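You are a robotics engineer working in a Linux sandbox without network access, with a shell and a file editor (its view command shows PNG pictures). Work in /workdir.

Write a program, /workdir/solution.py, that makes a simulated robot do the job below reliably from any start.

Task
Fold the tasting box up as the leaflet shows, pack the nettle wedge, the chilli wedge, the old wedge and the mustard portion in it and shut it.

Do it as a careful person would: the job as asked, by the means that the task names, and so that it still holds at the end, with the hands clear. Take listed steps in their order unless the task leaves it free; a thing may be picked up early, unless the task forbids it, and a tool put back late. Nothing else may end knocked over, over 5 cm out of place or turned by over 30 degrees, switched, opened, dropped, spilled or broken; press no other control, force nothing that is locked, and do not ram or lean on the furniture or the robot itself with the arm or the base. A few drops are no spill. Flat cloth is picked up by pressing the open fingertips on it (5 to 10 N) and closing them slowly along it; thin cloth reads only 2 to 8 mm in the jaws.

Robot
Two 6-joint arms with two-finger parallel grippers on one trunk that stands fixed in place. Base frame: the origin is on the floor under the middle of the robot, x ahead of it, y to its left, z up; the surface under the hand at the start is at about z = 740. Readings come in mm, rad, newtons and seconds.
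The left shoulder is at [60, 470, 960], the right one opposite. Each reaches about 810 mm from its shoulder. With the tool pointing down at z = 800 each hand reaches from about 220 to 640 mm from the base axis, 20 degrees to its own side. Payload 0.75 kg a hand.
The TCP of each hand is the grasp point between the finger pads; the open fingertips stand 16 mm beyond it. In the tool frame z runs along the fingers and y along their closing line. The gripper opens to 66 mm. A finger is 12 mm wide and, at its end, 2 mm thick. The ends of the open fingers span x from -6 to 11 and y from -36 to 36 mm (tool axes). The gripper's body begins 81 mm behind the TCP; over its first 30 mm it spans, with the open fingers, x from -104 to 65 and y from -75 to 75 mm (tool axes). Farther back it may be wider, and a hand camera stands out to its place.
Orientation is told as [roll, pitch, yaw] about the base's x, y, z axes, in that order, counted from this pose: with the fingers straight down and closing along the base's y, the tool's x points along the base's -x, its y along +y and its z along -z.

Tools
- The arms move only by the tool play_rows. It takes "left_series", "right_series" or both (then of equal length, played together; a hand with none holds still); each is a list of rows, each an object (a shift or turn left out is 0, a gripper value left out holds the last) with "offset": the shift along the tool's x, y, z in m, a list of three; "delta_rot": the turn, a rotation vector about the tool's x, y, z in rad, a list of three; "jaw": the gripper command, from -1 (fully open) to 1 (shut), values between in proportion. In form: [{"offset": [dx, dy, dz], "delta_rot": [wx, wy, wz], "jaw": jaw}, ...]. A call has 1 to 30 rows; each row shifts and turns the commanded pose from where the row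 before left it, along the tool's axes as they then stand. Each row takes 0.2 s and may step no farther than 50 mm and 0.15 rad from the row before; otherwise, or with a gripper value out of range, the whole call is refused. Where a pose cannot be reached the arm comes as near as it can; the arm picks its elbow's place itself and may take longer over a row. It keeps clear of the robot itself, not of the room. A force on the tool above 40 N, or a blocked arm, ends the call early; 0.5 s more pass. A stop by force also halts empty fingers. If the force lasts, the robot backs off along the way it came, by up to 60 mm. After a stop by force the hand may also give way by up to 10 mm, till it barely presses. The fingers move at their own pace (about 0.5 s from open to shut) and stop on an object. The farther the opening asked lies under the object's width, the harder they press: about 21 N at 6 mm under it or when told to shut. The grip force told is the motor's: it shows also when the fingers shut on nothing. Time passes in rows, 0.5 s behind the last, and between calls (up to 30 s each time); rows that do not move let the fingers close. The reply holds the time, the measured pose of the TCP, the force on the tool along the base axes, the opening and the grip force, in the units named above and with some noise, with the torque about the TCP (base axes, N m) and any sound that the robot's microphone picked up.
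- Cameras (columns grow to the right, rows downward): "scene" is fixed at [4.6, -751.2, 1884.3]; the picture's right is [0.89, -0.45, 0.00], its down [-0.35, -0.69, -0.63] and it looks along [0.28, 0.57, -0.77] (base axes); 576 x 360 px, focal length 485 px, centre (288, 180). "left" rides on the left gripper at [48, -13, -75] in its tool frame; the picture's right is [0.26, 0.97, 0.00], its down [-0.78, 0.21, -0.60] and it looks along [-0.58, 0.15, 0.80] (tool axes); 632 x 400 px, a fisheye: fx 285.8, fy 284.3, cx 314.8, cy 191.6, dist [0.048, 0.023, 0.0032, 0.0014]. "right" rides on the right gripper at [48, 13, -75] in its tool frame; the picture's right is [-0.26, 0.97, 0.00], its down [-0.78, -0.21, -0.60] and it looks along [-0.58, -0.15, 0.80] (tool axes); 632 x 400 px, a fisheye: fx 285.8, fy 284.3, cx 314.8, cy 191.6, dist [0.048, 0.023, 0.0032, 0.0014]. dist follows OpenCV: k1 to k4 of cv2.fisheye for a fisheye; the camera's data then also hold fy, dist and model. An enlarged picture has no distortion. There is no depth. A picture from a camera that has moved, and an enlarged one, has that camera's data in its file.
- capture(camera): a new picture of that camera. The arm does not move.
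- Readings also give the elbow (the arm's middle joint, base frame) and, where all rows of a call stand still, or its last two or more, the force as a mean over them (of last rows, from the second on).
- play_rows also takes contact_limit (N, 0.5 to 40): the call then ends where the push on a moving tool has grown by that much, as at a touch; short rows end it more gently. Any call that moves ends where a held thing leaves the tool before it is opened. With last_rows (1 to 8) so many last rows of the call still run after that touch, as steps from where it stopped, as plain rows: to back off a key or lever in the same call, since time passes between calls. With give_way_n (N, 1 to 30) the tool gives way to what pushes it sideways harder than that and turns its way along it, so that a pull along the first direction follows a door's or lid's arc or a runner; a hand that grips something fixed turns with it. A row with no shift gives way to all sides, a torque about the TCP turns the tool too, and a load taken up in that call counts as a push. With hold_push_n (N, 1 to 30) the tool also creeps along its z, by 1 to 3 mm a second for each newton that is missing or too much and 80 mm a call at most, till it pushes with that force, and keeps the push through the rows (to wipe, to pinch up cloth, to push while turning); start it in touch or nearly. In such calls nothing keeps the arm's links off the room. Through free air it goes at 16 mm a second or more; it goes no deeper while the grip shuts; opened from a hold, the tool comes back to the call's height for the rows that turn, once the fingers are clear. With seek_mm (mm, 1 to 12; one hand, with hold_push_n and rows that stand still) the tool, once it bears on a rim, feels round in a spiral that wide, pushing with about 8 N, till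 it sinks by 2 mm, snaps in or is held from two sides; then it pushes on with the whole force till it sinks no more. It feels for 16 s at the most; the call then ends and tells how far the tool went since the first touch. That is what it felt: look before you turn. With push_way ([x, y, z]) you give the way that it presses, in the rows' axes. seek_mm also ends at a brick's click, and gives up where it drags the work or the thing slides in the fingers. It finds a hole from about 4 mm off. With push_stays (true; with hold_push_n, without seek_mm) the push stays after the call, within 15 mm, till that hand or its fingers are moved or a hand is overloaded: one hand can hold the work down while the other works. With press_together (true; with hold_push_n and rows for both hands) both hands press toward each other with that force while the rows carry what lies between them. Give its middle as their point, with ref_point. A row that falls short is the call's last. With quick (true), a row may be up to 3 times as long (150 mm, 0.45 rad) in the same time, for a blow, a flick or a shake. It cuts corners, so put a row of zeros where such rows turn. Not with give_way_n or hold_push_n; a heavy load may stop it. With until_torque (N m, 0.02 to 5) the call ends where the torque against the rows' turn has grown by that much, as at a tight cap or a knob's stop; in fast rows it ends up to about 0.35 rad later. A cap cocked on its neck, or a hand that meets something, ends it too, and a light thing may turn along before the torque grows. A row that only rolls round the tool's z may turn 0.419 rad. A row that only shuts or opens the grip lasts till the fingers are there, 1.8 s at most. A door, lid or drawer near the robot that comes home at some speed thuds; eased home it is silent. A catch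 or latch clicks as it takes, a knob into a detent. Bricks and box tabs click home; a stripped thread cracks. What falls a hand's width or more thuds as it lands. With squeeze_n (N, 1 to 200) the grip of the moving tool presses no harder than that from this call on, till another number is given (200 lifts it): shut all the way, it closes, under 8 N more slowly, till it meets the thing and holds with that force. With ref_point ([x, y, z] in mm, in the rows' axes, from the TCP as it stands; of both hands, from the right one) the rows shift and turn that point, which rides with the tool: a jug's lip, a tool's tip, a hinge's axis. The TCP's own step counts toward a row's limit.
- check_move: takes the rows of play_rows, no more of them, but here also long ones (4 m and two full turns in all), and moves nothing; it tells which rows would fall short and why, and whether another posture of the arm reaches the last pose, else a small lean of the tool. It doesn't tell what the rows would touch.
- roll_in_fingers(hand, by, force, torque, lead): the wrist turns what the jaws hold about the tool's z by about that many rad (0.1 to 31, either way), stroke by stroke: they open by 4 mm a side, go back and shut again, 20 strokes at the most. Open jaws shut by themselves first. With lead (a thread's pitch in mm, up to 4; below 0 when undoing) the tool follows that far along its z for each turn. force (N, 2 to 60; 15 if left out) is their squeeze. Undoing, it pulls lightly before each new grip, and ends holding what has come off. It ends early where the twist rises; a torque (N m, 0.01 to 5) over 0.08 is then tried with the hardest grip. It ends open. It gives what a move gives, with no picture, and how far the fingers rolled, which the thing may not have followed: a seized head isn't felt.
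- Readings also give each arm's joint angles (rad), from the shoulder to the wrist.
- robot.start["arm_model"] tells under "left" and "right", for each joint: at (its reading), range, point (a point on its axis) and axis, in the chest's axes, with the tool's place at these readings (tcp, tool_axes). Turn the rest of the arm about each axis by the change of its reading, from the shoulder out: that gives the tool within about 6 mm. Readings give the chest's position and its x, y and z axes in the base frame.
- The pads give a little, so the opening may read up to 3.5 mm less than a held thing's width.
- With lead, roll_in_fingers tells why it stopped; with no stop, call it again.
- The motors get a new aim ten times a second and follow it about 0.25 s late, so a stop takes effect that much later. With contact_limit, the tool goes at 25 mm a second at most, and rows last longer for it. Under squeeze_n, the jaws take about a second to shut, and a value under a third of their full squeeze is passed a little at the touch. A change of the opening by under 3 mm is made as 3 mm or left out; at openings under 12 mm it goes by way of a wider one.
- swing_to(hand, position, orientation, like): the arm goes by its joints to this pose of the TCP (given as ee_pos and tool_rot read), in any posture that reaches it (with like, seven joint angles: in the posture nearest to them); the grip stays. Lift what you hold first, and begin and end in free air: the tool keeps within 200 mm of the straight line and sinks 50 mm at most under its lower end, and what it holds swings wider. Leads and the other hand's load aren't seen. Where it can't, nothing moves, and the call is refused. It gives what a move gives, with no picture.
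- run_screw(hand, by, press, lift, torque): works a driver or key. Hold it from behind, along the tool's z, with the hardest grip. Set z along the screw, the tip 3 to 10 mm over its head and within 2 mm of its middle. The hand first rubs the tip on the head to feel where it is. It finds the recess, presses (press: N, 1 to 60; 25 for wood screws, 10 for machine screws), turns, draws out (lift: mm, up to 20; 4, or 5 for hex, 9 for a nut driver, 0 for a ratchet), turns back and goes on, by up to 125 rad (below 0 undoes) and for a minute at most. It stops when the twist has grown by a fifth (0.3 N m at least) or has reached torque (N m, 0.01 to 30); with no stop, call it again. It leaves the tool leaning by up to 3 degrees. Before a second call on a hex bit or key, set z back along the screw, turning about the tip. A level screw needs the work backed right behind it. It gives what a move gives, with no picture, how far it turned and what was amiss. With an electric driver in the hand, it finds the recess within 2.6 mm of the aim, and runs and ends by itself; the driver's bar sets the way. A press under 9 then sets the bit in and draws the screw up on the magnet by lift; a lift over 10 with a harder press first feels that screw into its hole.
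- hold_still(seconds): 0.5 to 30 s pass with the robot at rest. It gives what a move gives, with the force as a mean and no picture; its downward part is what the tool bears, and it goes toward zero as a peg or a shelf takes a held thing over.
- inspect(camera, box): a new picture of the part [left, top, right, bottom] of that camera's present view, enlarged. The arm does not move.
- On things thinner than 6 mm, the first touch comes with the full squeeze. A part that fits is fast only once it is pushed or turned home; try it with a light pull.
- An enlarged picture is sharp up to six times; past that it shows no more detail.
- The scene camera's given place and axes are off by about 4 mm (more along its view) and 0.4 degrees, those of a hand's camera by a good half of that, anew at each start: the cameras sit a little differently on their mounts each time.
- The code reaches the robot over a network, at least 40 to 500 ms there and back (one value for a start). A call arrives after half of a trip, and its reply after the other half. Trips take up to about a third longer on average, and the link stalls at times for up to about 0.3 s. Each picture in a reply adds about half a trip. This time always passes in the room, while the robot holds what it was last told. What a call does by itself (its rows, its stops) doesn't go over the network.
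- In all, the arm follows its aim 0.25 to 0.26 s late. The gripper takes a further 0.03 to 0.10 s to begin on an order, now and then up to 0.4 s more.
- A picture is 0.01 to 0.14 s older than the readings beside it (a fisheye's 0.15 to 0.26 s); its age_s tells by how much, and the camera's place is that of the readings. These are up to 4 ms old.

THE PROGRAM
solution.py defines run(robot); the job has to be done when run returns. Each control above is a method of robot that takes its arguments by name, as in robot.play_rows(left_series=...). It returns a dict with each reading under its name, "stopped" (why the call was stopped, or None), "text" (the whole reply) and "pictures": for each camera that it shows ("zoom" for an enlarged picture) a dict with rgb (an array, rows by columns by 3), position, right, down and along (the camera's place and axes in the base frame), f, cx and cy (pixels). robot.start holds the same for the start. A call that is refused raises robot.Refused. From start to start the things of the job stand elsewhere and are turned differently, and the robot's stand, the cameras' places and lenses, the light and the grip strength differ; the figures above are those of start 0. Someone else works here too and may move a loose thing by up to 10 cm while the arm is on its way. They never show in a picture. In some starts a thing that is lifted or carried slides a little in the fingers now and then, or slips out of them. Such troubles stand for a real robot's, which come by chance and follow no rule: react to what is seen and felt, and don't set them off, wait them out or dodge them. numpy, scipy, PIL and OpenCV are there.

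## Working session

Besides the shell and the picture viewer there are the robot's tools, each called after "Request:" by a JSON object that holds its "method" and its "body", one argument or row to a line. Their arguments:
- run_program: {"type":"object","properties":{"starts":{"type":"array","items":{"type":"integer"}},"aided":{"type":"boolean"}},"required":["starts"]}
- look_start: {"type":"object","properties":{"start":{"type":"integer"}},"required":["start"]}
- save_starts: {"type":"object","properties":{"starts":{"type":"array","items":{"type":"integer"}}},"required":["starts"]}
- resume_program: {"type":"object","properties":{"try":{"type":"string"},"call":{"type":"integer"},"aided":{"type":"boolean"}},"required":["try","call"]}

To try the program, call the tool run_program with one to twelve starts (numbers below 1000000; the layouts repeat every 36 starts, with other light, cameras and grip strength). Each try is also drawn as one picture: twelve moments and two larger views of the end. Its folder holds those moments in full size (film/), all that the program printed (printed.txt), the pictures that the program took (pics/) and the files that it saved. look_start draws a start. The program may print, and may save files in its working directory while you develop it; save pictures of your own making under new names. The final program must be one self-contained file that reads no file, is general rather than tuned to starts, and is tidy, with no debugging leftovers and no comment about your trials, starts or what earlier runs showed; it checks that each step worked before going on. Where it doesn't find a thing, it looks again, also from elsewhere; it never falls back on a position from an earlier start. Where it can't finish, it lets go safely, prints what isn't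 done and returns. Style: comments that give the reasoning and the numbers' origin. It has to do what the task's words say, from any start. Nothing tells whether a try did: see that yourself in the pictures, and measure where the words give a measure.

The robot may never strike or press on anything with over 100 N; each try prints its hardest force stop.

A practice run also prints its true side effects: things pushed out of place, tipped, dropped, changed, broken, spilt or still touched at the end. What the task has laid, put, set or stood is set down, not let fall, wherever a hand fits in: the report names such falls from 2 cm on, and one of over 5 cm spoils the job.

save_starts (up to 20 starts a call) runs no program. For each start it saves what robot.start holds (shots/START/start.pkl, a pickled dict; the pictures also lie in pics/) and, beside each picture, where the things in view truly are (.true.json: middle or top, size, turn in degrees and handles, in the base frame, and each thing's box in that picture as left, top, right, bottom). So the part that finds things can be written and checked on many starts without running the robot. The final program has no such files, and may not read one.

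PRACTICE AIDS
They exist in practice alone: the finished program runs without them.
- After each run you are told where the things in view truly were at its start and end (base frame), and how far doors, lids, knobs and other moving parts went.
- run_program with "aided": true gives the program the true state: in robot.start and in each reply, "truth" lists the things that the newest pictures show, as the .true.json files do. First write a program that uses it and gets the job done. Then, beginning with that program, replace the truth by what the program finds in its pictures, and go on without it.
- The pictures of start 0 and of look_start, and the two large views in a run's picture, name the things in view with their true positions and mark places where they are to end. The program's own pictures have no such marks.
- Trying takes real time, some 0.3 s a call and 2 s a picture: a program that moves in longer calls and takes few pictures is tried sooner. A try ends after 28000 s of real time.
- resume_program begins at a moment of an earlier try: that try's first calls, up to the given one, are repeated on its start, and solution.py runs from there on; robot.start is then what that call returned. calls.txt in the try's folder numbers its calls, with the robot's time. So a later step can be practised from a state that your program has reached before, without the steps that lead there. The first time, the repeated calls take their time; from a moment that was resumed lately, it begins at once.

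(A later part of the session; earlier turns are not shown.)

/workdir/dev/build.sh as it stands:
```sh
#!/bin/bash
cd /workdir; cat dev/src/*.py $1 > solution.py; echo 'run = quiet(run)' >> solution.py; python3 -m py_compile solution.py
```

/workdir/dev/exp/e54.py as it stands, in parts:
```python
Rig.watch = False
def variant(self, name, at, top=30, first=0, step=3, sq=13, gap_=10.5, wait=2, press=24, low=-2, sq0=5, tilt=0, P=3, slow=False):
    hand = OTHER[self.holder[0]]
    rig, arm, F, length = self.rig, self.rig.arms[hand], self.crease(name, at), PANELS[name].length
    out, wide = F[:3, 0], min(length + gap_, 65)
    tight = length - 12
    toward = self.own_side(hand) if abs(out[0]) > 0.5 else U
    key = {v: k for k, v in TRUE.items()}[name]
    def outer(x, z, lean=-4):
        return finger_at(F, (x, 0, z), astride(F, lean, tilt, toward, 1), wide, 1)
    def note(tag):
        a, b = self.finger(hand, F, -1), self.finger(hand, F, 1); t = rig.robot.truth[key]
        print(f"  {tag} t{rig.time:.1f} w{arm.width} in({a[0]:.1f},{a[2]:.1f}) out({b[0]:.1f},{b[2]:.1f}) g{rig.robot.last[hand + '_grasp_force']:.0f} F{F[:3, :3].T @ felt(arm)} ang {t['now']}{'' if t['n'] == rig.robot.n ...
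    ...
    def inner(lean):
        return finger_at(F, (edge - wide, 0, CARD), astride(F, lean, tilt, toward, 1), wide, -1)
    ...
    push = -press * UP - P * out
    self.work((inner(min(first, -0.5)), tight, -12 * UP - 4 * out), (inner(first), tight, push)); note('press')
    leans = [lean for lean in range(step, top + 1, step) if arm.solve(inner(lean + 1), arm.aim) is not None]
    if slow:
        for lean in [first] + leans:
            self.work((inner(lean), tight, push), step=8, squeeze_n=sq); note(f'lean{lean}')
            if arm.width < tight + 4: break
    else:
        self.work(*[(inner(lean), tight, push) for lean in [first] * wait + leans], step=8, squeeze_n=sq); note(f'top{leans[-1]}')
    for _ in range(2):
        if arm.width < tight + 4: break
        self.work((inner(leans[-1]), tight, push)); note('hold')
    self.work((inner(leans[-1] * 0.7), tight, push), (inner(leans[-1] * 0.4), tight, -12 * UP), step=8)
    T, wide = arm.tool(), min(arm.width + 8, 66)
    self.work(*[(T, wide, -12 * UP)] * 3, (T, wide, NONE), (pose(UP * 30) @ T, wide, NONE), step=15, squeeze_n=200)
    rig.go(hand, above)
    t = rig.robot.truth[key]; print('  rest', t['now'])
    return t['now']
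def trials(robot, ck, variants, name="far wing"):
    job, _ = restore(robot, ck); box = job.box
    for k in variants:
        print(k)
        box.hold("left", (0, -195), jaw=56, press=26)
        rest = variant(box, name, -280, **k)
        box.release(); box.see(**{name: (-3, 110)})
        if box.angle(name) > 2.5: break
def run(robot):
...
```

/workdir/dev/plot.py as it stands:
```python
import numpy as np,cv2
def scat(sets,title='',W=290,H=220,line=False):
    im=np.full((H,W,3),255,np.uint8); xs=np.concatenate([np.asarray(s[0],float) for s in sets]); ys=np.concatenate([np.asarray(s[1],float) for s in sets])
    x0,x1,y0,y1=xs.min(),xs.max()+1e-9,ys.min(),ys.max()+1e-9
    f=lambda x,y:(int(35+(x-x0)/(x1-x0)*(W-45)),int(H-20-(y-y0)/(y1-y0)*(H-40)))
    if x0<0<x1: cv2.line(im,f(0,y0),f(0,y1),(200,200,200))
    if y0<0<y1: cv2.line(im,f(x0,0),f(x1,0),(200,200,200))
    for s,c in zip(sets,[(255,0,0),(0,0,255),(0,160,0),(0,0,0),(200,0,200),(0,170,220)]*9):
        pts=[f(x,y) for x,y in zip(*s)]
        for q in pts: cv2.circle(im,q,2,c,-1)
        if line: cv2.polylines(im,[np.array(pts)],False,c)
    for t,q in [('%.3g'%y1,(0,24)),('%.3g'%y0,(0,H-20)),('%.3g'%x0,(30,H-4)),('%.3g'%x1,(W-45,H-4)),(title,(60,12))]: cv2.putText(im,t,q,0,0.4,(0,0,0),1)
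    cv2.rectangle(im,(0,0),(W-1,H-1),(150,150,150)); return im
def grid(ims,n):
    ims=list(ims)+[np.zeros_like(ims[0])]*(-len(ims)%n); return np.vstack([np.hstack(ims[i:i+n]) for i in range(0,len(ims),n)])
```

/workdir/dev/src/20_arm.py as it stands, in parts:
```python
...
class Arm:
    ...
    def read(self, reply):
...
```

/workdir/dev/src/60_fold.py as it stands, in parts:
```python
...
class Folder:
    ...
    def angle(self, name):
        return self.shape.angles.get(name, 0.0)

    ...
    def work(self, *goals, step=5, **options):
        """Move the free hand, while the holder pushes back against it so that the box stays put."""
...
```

Request:
{"method": "resume_program", "body": {
  "try": "103_start95",
  "call": 88,
  "aided": true
}}

```text
start 95: the program ran to its end; ended at 193 s after 31 calls; force stops 0; side effects: none; picture: runs/106_start95/film.png
truly, at the start (base frame, mm): tasting box middle [357.0, 64.0, 741.0], turned -169.0 degrees; nettle wedge middle [540.0, 306.0, 752.0], turned -150.0 degrees; tasting box inside top [357.0, 63.0, 743.0], turned -169.0 degrees; chilli wedge middle [485.0, 514.0, 752.0], turned 5.0 degrees; old wedge middle [548.0, -404.0, 752.0], turned -163.0 degrees; mustard portion middle [634.0, -253.0, 752.0], turned -159.0 degrees; tasting box back wall middle [381.0, -56.0, 741.0], turned to -0.0 degrees (shut 90.0, open 0.0); tasting box right back ear middle [265.0, -79.0, 741.0], turned to 0.0 degrees (shut 90.0, open 0.0); tasting box lid middle [404.0, -172.0, 741.0], turned to 0.0 degrees (shut 90.0, open 0.0); tasting box right lid wing middle [298.0, -197.0, 741.0], turned to 0.0 degrees (shut 90.0, open 0.0); tasting box wall top middle [327.0, 215.0, 741.0], turned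 to -0.0 degrees (shut 90.0, open 0.0); tasting box front wall middle [333.0, 185.0, 741.0], turned to -0.0 degrees (shut 90.0, open 0.0); tasting box inner wall middle [322.0, 244.0, 741.0], turned to -0.0 degrees (shut 90.0, open 0.0); tasting box left front ear middle [449.0, 208.0, 741.0], turned to -0.0 degrees (shut 90.0, open 0.0); tasting box right side middle [241.0, 42.0, 741.0], turned to 0.0 degrees (shut 90.0, open 0.0); tasting box left back ear middle [496.0, -33.0, 741.0], turned to 0.0 degrees (shut 90.0, open 0.0)
truly, at the end (base frame, mm): tasting box middle [395.0, 147.0, 742.0], turned 180.0 degrees; nettle wedge middle [561.0, 318.0, 752.0], turned -152.0 degrees; tasting box inside top [395.0, 145.0, 743.0], turned 180.0 degrees; chilli wedge middle [485.0, 514.0, 752.0], turned 5.0 degrees; old wedge middle [548.0, -404.0, 752.0], turned -163.0 degrees; mustard portion middle [634.0, -253.0, 752.0], turned -159.0 degrees; tasting box lid flap middle [394.0, -208.0, 742.0], turned to 0.1 degrees (shut 90.0, open 0.0); tasting box back wall middle [395.0, 24.0, 742.0], turned to -0.0 degrees (shut 90.0, open 0.0); tasting box right back ear middle [277.0, 25.0, 742.0], turned to 0.0 degrees (shut 90.0, open 0.0); tasting box lid middle [394.0, -94.0, 741.0], turned to 0.0 degrees (shut 90.0, open 0.0); tasting box right side middle [277.0, 147.0, 742.0], turned to 0.0 degrees (shut 90.0, open 0.0); tasting box left back ear middle [513.0, 24.0, 742.0], turned to 0.0 degrees (shut 90.0, open 0.0); tasting box right lid wing middle [286.0, -98.0, 742.0], turned to 0.1 degrees (shut 90.0, open 0.0); tasting box left side middle [513.0, 147.0, 742.0], turned to 0.0 degrees (shut 90.0, open 0.0); tasting box left lid wing middle [502.0, -98.0, 742.0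], turned to 0.1 degrees (shut 90.0, open 0.0); tasting box front wall middle [395.0, 270.0, 742.0], turned to -0.0 degrees (shut 90.0, open 0.0)
truly, parts that move: tasting box back wall turns from 90 (shut) to 0 (open) degrees: -0 at the start, -0.1 to -0 on the way, -0 at the end; tasting box right back ear turns from 90 (shut) to 0 (open) degrees: 0 at the start, 0 to 0 on the way, 0 at the end; tasting box lid turns from 90 (shut) to 0 (open) degrees: 0 at the start, 0 to 0.1 on the way, 0 at the end; tasting box right lid wing turns from 90 (shut) to 0 (open) degrees: 0 at the start, 0 to 0.1 on the way, 0.1 at the end; tasting box wall top turns from 90 (shut) to 0 (open) degrees: -0 at the start, -0 to -0 on the way, -0 at the end; tasting box front wall turns from 90 (shut) to 0 (open) degrees: -0 at the start, -0 to -0 on the way, -0 at the end; tasting box inner wall turns from 90 (shut) to 0 (open) degrees: -0 at the start, -0 to -0 on the way, -0 at the end; tasting box left front ear turns from 90 (shut) to 0 (open) degrees: -0 at the start, -0 to -0 on the way, -0 at the end
  lean12 t176.2 w31.7 in(0.5,3.2) out(31.5,9.8) g0 F[ -3.6  -0.4 -22.1] ang 0.0 lost 9.63
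  rest 0.1
SEE 119 [394.8 146.2  -0.1] n397 fW=1(0) box [395.0, 147.0, 742.0] 0 t0
```

```bash
cd /workdir; cat runs/106_start95/log.txt | cut -c1-200; cat dev/exp/e54h.py > dev/exp/e54.py; cat >> dev/exp/e54.py <<'E'
def run(robot):
    trials(robot, '/workdir/runs/103_start95/ck_lid.pkl', [dict(sq=16, P=7)])
E
dev/build.sh dev/exp/e54.py
```

```text
{'sq': 18, 'slow': True, 'step': 2}
  edge t159.4 w56.4 in(-11.0,4.1) out(45.3,0.1) g1 F[-5.5 -0.9 -3.6] ang 0.0 lost 0.00
  both t160.7 w56.4 in(-11.4,2.9) out(44.9,0.9) g1 F[-5.5 -0.9 -7.5] ang 0.9 lost 0.02
  sq5 t167.4 w56.2 in(-11.5,2.9) out(44.7,1.2) g7 F[-5.2 -0.7 -7.8] ang 1.3 lost 0.02
  press t169.3 w56.2 in(-11.0,2.9) out(45.2,2.6) g6 F[ -3.8  -1.  -23.3] ang 3.1 lost 0.02
  lean0 t170.4 w56.0 in(-11.0,2.8) out(45.0,2.5) g17 F[ -3.8  -1.  -23.2] ang 3.1 lost -0.08
  lean2 t171.2 w55.9 in(-11.1,3.0) out(44.8,4.9) g16 F[ -3.4  -0.7 -23.6] ang 5.9 lost 0.07
  lean4 t172.1 w55.9 in(-11.2,3.1) out(44.5,7.0) g17 F[ -3.1  -0.5 -24. ] ang 8.5 lost 0.16
  lean6 t173.4 w50.0 in(-6.2,3.2) out(43.5,9.0) g10 F[ -4.9  -1.3 -22.7] ang 11.0 lost 0.22
  lean8 t174.4 w41.6 in(0.1,3.5) out(41.2,9.7) g18 F[ -6.6  -1.7 -21.3] ang 10.9 lost 1.02
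  lean10 t175.3 w41.6 in(0.0,3.5) out(40.9,10.9) g17 F[ -7.1  -2.  -20.7] ang 12.5 lost 0.94
  lean12 t176.2 w31.7 in(0.5,3.2) out(31.5,9.8) g0 F[ -3.6  -0.4 -22.1] ang 0.0 lost 9.63
  rest 0.1
SEE 119 [394.8 146.2  -0.1] n397 fW=1(0) box [395.0, 147.0, 742.0] 0 t0 
```

Request:
{"method": "resume_program", "body": {
  "try": "103_start95",
  "call": 88,
  "aided": true
}}

```text
start 95: the program ran to its end; ended at 188 s after 24 calls; force stops 0; side effects: none; picture: runs/107_start95/film.png
truly, at the start (base frame, mm): tasting box middle [357.0, 64.0, 741.0], turned -169.0 degrees; nettle wedge middle [540.0, 306.0, 752.0], turned -150.0 degrees; tasting box inside top [357.0, 63.0, 743.0], turned -169.0 degrees; chilli wedge middle [485.0, 514.0, 752.0], turned 5.0 degrees; old wedge middle [548.0, -404.0, 752.0], turned -163.0 degrees; mustard portion middle [634.0, -253.0, 752.0], turned -159.0 degrees; tasting box back wall middle [381.0, -56.0, 741.0], turned to -0.0 degrees (shut 90.0, open 0.0); tasting box right back ear middle [265.0, -79.0, 741.0], turned to 0.0 degrees (shut 90.0, open 0.0); tasting box lid middle [404.0, -172.0, 741.0], turned to 0.0 degrees (shut 90.0, open 0.0); tasting box right lid wing middle [298.0, -197.0, 741.0], turned to 0.0 degrees (shut 90.0, open 0.0); tasting box wall top middle [327.0, 215.0, 741.0], turned to -0.0 degrees (shut 90.0, open 0.0); tasting box front wall middle [333.0, 185.0, 741.0], turned to -0.0 degrees (shut 90.0, open 0.0); tasting box inner wall middle [322.0, 244.0, 741.0], turned to -0.0 degrees (shut 90.0, open 0.0); tasting box left front ear middle [449.0, 208.0, 741.0], turned to -0.0 degrees (shut 90.0, open 0.0); tasting box right side middle [241.0, 42.0, 741.0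], turned to 0.0 degrees (shut 90.0, open 0.0); tasting box left back ear middle [496.0, -33.0, 741.0], turned to 0.0 degrees (shut 90.0, open 0.0)
truly, at the end (base frame, mm): tasting box middle [394.0, 147.0, 742.0], turned -179.0 degrees; nettle wedge middle [560.0, 317.0, 752.0], turned -153.0 degrees; tasting box inside top [394.0, 145.0, 743.0], turned -179.0 degrees; chilli wedge middle [485.0, 514.0, 752.0], turned 5.0 degrees; old wedge middle [548.0, -404.0, 752.0], turned -163.0 degrees; mustard portion middle [634.0, -253.0, 752.0], turned -159.0 degrees; tasting box lid flap middle [398.0, -208.0, 742.0], turned to 0.1 degrees (shut 90.0, open 0.0); tasting box back wall middle [396.0, 24.0, 741.0], turned to -0.0 degrees (shut 90.0, open 0.0); tasting box right back ear middle [278.0, 23.0, 742.0], turned to 0.0 degrees (shut 90.0, open 0.0); tasting box lid middle [397.0, -94.0, 741.0], turned to 0.0 degrees (shut 90.0, open 0.0); tasting box right side middle [276.0, 146.0, 742.0], turned to 0.0 degrees (shut 90.0, open 0.0); tasting box left back ear middle [514.0, 26.0, 742.0], turned to 0.0 degrees (shut 90.0, open 0.0); tasting box right lid wing middle [289.0, -99.0, 742.0], turned to 0.1 degrees (shut 90.0, open 0.0); tasting box left side middle [512.0, 148.0, 742.0], turned to 0.0 degrees (shut 90.0, open 0.0); tasting box left lid wing middle [505.0, -96.0, 744.0], turned to 5.9 degrees (shut 90.0, open 0.0); tasting box front wall middle [393.0, 270.0, 742.0], turned to 0.0 degrees (shut 90.0, open 0.0)
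truly, parts that move: tasting box back wall turns from 90 (shut) to 0 (open) degrees: -0 at the start, -0.1 to -0 on the way, -0 at the end; tasting box right back ear turns from 90 (shut) to 0 (open) degrees: 0 at the start, 0 to 0 on the way, 0 at the end; tasting box lid turns from 90 (shut) to 0 (open) degrees: 0 at the start, 0 to 0.1 on the way, 0 at the end; tasting box right lid wing turns from 90 (shut) to 0 (open) degrees: 0 at the start, 0 to 0.1 on the way, 0.1 at the end; tasting box wall top turns from 90 (shut) to 0 (open) degrees: -0 at the start, -0 to -0 on the way, -0 at the end; tasting box front wall turns from 90 (shut) to 0 (open) degrees: -0 at the start, -0 to -0 on the way, 0 at the end; tasting box inner wall turns from 90 (shut) to 0 (open) degrees: -0 at the start, -0 to -0 on the way, -0 at the end; tasting box left front ear turns from 90 (shut) to 0 (open) degrees: -0 at the start, -0 to -0 on the way, -0 at the end
  top30 t171.1 w31.2 in(-11.2,3.5) out(16.0,18.7) g0 F[  2.7   4.1 -27.6] ang 5.9 lost 13.77
  rest 5.9
SEE 112 [394.7 146.6   0.6] n397 fW=6(6) box [394.0, 147.0, 742.0] 1 t0 f
```

```bash
cd /workdir; cat runs/107_start95/log.txt | cut -c1-200
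```

```text
{'sq': 16, 'P': 7}
  edge t158.2 w56.8 in(-11.9,4.5) out(44.7,0.3) g2 F[-3.8  0.6 -5.1] ang 0.0 lost 0.00
  both t159.5 w56.8 in(-11.8,2.8) out(45.0,1.0) g2 F[-5.  -0.1 -8. ] ang 1.1 lost -0.19
  sq5 t166.1 w56.6 in(-11.9,2.9) out(44.7,1.4) g6 F[-4.6  0.1 -8.4] ang 1.7 lost -0.24
  press t168.0 w56.4 in(-11.5,2.9) out(44.9,3.1) g6 F[ -6.7   0.2 -24.3] ang 3.6 lost -0.07
  top30 t171.1 w31.2 in(-11.2,3.5) out(16.0,18.7) g0 F[  2.7   4.1 -27.6] ang 5.9 lost 13.77
  rest 5.9
SEE 112 [394.7 146.6   0.6] n397 fW=6(6) box [394.0, 147.0, 742.0] 1 t0 f
```

```bash
cd /workdir; python3 - <<'E'
s=open('dev/exp/e54h.py').read()
s=s.replace("slow=False)","slow=False, dwell=0)")
s=s.replace("""    else:
        self.work(*[(inner(lean), tight, push) for lean in [first] * wait + leans], step=8, squeeze_n=sq); note""","""    elif dwell:
        self.work(*[(inner(lean), tight, push) for lean in [first] * wait + leans[:3]], step=8, squeeze_n=sq)
        rig.note(rig.robot.hold_still(seconds=dwell)); note('dwelt')
        self.work(*[(inner(lean), tight, push) for lean in leans[3:]], step=8); note(f'top{leans[-1]}')
    else:
        self.work(*[(inner(lean), tight, push) for lean in [first] * wait + leans], step=8, squeeze_n=sq); note""")
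s=s.replace("if box.angle(name) > 2.5: break","if box.angle(name) > 11: break").replace("for _ in range(2):","for _ in range(0):")
open('dev/exp/e54h.py','w').write(s)
E
cat dev/exp/e54h.py > dev/exp/e54.py; cat >> dev/exp/e54.py <<'E'
def run(robot):
    trials(robot, '/workdir/runs/103_start95/ck_lid.pkl', [dict(P=9, sq=12, dwell=4)] * 3)
E
dev/build.sh dev/exp/e54.py
```

```text
(no output)
```

Request:
{"method": "resume_program", "body": {
  "try": "103_start95",
  "call": 88,
  "aided": true
}}

```text
start 95: the program ran to its end; ended at 197 s after 28 calls; force stops 0; side effects: none; picture: runs/108_start95/film.png
truly, at the start (base frame, mm): tasting box middle [357.0, 64.0, 741.0], turned -169.0 degrees; nettle wedge middle [540.0, 306.0, 752.0], turned -150.0 degrees; tasting box inside top [357.0, 63.0, 743.0], turned -169.0 degrees; chilli wedge middle [485.0, 514.0, 752.0], turned 5.0 degrees; old wedge middle [548.0, -404.0, 752.0], turned -163.0 degrees; mustard portion middle [634.0, -253.0, 752.0], turned -159.0 degrees; tasting box back wall middle [381.0, -56.0, 741.0], turned to -0.0 degrees (shut 90.0, open 0.0); tasting box right back ear middle [265.0, -79.0, 741.0], turned to 0.0 degrees (shut 90.0, open 0.0); tasting box lid middle [404.0, -172.0, 741.0], turned to 0.0 degrees (shut 90.0, open 0.0); tasting box right lid wing middle [298.0, -197.0, 741.0], turned to 0.0 degrees (shut 90.0, open 0.0); tasting box wall top middle [327.0, 215.0, 741.0], turned to -0.0 degrees (shut 90.0, open 0.0); tasting box front wall middle [333.0, 185.0, 741.0], turned to -0.0 degrees (shut 90.0, open 0.0); tasting box inner wall middle [322.0, 244.0, 741.0], turned to -0.0 degrees (shut 90.0, open 0.0); tasting box left front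 ear middle [449.0, 208.0, 741.0], turned to -0.0 degrees (shut 90.0, open 0.0); tasting box right side middle [241.0, 42.0, 741.0], turned to 0.0 degrees (shut 90.0, open 0.0); tasting box left back ear middle [496.0, -33.0, 741.0], turned to 0.0 degrees (shut 90.0, open 0.0)
truly, at the end (base frame, mm): tasting box middle [396.0, 148.0, 742.0], turned 180.0 degrees; nettle wedge middle [563.0, 318.0, 752.0], turned -152.0 degrees; tasting box inside top [396.0, 146.0, 743.0], turned 180.0 degrees; chilli wedge middle [485.0, 514.0, 752.0], turned 5.0 degrees; old wedge middle [548.0, -404.0, 752.0], turned -163.0 degrees; mustard portion middle [634.0, -253.0, 752.0], turned -159.0 degrees; tasting box lid flap middle [395.0, -207.0, 742.0], turned to 0.1 degrees (shut 90.0, open 0.0); tasting box back wall middle [395.0, 24.0, 742.0], turned to -0.0 degrees (shut 90.0, open 0.0); tasting box right back ear middle [277.0, 25.0, 742.0], turned to 0.0 degrees (shut 90.0, open 0.0); tasting box lid middle [395.0, -94.0, 741.0], turned to 0.0 degrees (shut 90.0, open 0.0); tasting box right side middle [278.0, 148.0, 742.0], turned to 0.0 degrees (shut 90.0, open 0.0); tasting box left back ear middle [513.0, 25.0, 742.0], turned to 0.0 degrees (shut 90.0, open 0.0); tasting box right lid wing middle [287.0, -97.0, 742.0], turned to 0.1 degrees (shut 90.0, open 0.0); tasting box left lid wing middle [502.0, -98.0, 746.0], turned to 13.8 degrees (shut 90.0, open 0.0); tasting box left side middle [514.0, 147.0, 742.0], turned to 0.0 degrees (shut 90.0, open 0.0); tasting box front wall middle [396.0, 271.0, 741.0], turned to 0.0 degrees (shut 90.0, open 0.0)
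truly, parts that move: tasting box back wall turns from 90 (shut) to 0 (open) degrees: -0 at the start, -0.1 to -0 on the way, -0 at the end; tasting box right back ear turns from 90 (shut) to 0 (open) degrees: 0 at the start, 0 to 0 on the way, 0 at the end; tasting box lid turns from 90 (shut) to 0 (open) degrees: 0 at the start, 0 to 0 on the way, 0 at the end; tasting box right lid wing turns from 90 (shut) to 0 (open) degrees: 0 at the start, 0 to 0.1 on the way, 0.1 at the end; tasting box wall top turns from 90 (shut) to 0 (open) degrees: -0 at the start, -0 to -0 on the way, -0 at the end; tasting box front wall turns from 90 (shut) to 0 (open) degrees: -0 at the start, -0 to -0 on the way, 0 at the end; tasting box inner wall turns from 90 (shut) to 0 (open) degrees: -0 at the start, -0 to -0 on the way, -0 at the end; tasting box left front ear turns from 90 (shut) to 0 (open) degrees: -0 at the start, -0 to -0 on the way, -0 at the end
  top30 t179.0 w50.9 in(-10.0,4.1) out(34.0,29.6) g8 F[ -6.6   1.3 -25.9] ang 40.5 lost -0.14
  rest 13.8
SEE 116 [396.  147.   -0.2] n397 fW=14(14) box [396.0, 148.0, 742.0] 0 t0 f
```

```bash
cd /workdir; cat runs/108_start95/log.txt | cut -c1-200
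```

```text
{'P': 9, 'sq': 12, 'dwell': 4}
  edge t160.3 w56.6 in(-11.3,4.4) out(45.1,0.2) g2 F[-4.2  0.5 -4.8] ang 0.1 lost -0.08
  both t161.6 w56.6 in(-11.6,2.9) out(45.0,0.9) g1 F[-4.6  0.3 -8.3] ang 0.8 lost 0.01
  sq5 t168.2 w56.4 in(-11.6,3.0) out(44.8,1.0) g6 F[-4.3  0.4 -8.6] ang 1.0 lost 0.02
  press t170.1 w56.2 in(-11.5,2.8) out(44.7,2.4) g6 F[ -8.5   0.3 -24.3] ang 2.8 lost -0.08
  dwelt t177.0 w55.7 in(-11.8,3.3) out(43.2,12.2) g11 F[ -7.1   1.2 -25.8] ang 15.2 lost 0.13
  top30 t179.0 w50.9 in(-10.0,4.1) out(34.0,29.6) g8 F[ -6.6   1.3 -25.9] ang 40.5 lost -0.14
  rest 13.8
SEE 116 [396.  147.   -0.2] n397 fW=14(14) box [396.0, 148.0, 742.0] 0 t0 f
```

```bash
cd /workdir; cat dev/load.py; python3 - <<'E'
import pickle, numpy as np
T=pickle.load(open('dev/alltruth.pkl','rb'))
k=list(T)[0] if isinstance(T,dict) else 0
print(type(T), type(T[k])); 
E
grep -h "truly, at the end" -r runs/102_start84/ 2>/dev/null | head -1; ls dev dev/exp | tr '\n' ' '
```

```text
import glob, pickle, sys
for f in sorted(glob.glob('/workdir/dev/src/*.py')): exec(open(f).read())
class _R:
    start = {}; Refused = Exception
def load_ck(path):
    return restore(_R, path)
<class 'dict'> <class 'dict'>
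dev: alltruth.pkl build.sh cal1.py cal2.py cal3.py cal4.pkl cal4.py cal77.py cal85.py cal98.py cast85.py cmd1.py cmd2.py col1.py col2.py dry.py exp final.py fit1.py geom.py gripviews.pkl it0.py it1.py it2.py k1.py kin0.py lag1.py lag2.py lag3.py leaf.py lib0.py list_starts.py load.py look84.py m0.png m1.png m2.png old p.sh plot.py rect0.py seeview.py servo1.py servo2.py snaps.py src t1.py t2.py t98.py top.py v.png v1.png v2.png v73.png vis0.py which  dev/exp: d1.py d2.py d3.py e1.py e10.py e11.py e12.py e13.py e14.py e15.py e16.py e17.py e18.py e19.py e2.py e20.py e21.py e22.py e23.py e24.py e25.py e26.py e27.py e28.py e29.py e3.py e30.py e31.py e32.py e33.py e34.py e35.py e36.py e37.py e38.py e39.py e4.py e40.py e41.py e42.py e43.py e44.py e45.py e46.py e47.py e48.py e49.py e5.py e50.py e51.py e52.py e53.py e54.py e54h.py e6.py e7.py e8.py e9.py whole.py 
```

View /workdir/runs/102_start91/film.png

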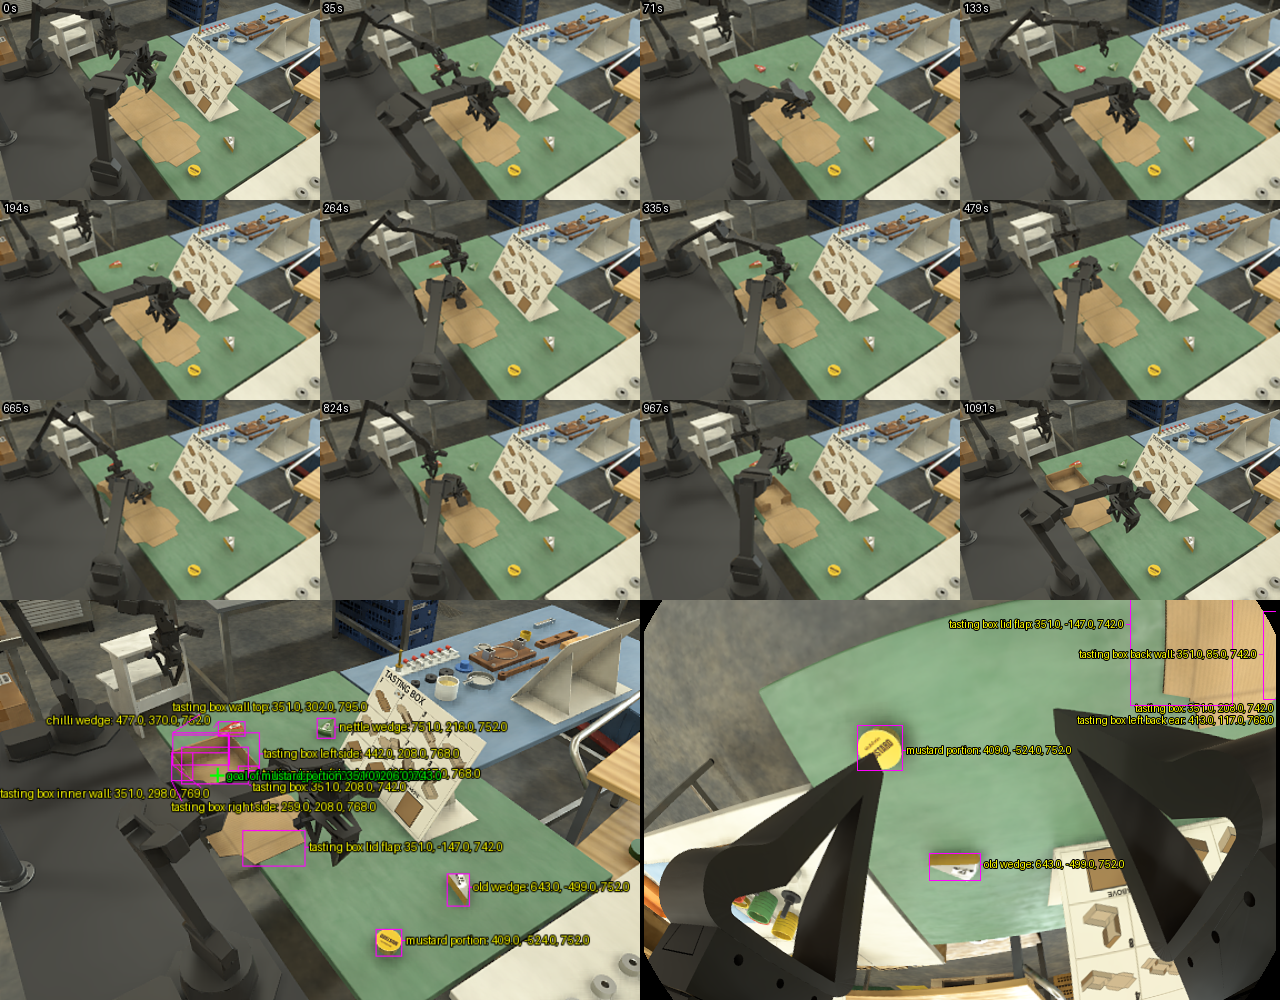

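```bash
cd /workdir; python3 - <<'E'
import pickle, numpy as np
T=pickle.load(open('dev/alltruth.pkl','rb'))
rng=np.random.default_rng(0); D=[]
for k,t in T.items():
    for n,v in t.items():
        if 'wedge' in n or 'mustard portion'==n:
            c=np.array(v['centre'][:2]); sh=np.array([60,470*np.sign(c[1])])
            D.append((round(np.linalg.norm(c-sh)),k,n[:3],c.tolist(),v['yaw']))
D.sort(reverse=True)
for d in D[:14]: print(d)
print(len(D))
d0=np.array([d[0] for d in D],float)
r=rng.uniform(40,100,(len(d0),500)); a=rng.uniform(0,6.283,r.shape)
d=np.hypot(d0[:,None]+r*np.cos(a), r*np.sin(a))
for lim in (650,680,700,720,740,760): print(lim,(d>lim).mean())
print(list(T[0]))
E
cat dev/leaf.py | head -40
```

```text
(673, 20, 'chi', [728.0, 390.0], 87.0)
(668, 19, 'net', [682.0, 226.0], -159.0)
(637, 3, 'mus', [697.0, -453.0], -32.0)
(626, 8, 'net', [663.0, 301.0], 140.0)
(624, 11, 'old', [640.0, -240.0], -45.0)
(622, 2, 'old', [676.0, -387.0], 58.0)
(621, 29, 'net', [661.0, 315.0], 61.0)
(617, 26, 'old', [666.0, -356.0], -15.0)
(614, 23, 'mus', [634.0, -253.0], -159.0)
(613, 33, 'old', [648.0, -295.0], 108.0)
(613, 7, 'net', [667.0, 384.0], -165.0)
(604, 13, 'net', [641.0, 305.0], 8.0)
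(596, 35, 'net', [637.0, 322.0], -68.0)
(591, 18, 'old', [648.0, -414.0], -50.0)
144
650 0.04376388888888889
680 0.017625
700 0.0085
720 0.0035
740 0.0013333333333333333
760 0.00025
['tasting box', 'nettle wedge', 'tasting box inside', 'chilli wedge', 'old wedge', 'mustard portion', 'tasting box right lid wing', 'tasting box lid', 'tasting box right back ear', 'tasting box back wall', 'tasting box front wall', 'tasting box wall top', 'tasting box left front ear', 'tasting box inner wall', 'tasting box left side', 'tasting box lid flap']
exec(open('/workdir/dev/load.py').read()); exec(open('/workdir/dev/plot.py').read())
ims=[]; T=pickle.load(open('alltruth.pkl','rb'))
for n in range(36):
    s=pickle.load(open(f'/workdir/shots/{n}/start.pkl','rb')); p=s['pictures']['scene']; v=View(p,camera_pose(p))
    x,y=np.meshgrid(np.arange(900,140,-5.),np.arange(700,-700,-5.),indexing='ij'); X=np.stack([x,y,x*0+740],-1); px=v.project(X).astype('f4')
    im=cv2.remap(p['rgb'][...,::-1].copy(),px[...,0],px[...,1],cv2.INTER_LINEAR)
    for k in PORTIONS:
        c=T[n][k]['centre']; cv2.circle(im,(int((700-c[1])/5),int((900-c[0])/5)),8,(0,0,255))
    for xx in (300,600,700): cv2.line(im,(90,(900-xx)//5),(190,(900-xx)//5),(255,0,0))
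    cv2.putText(im,str(n),(2,14),0,0.5,(0,255,255),1); ims.append(im)
cv2.imwrite('v.png',grid(ims,6))
```

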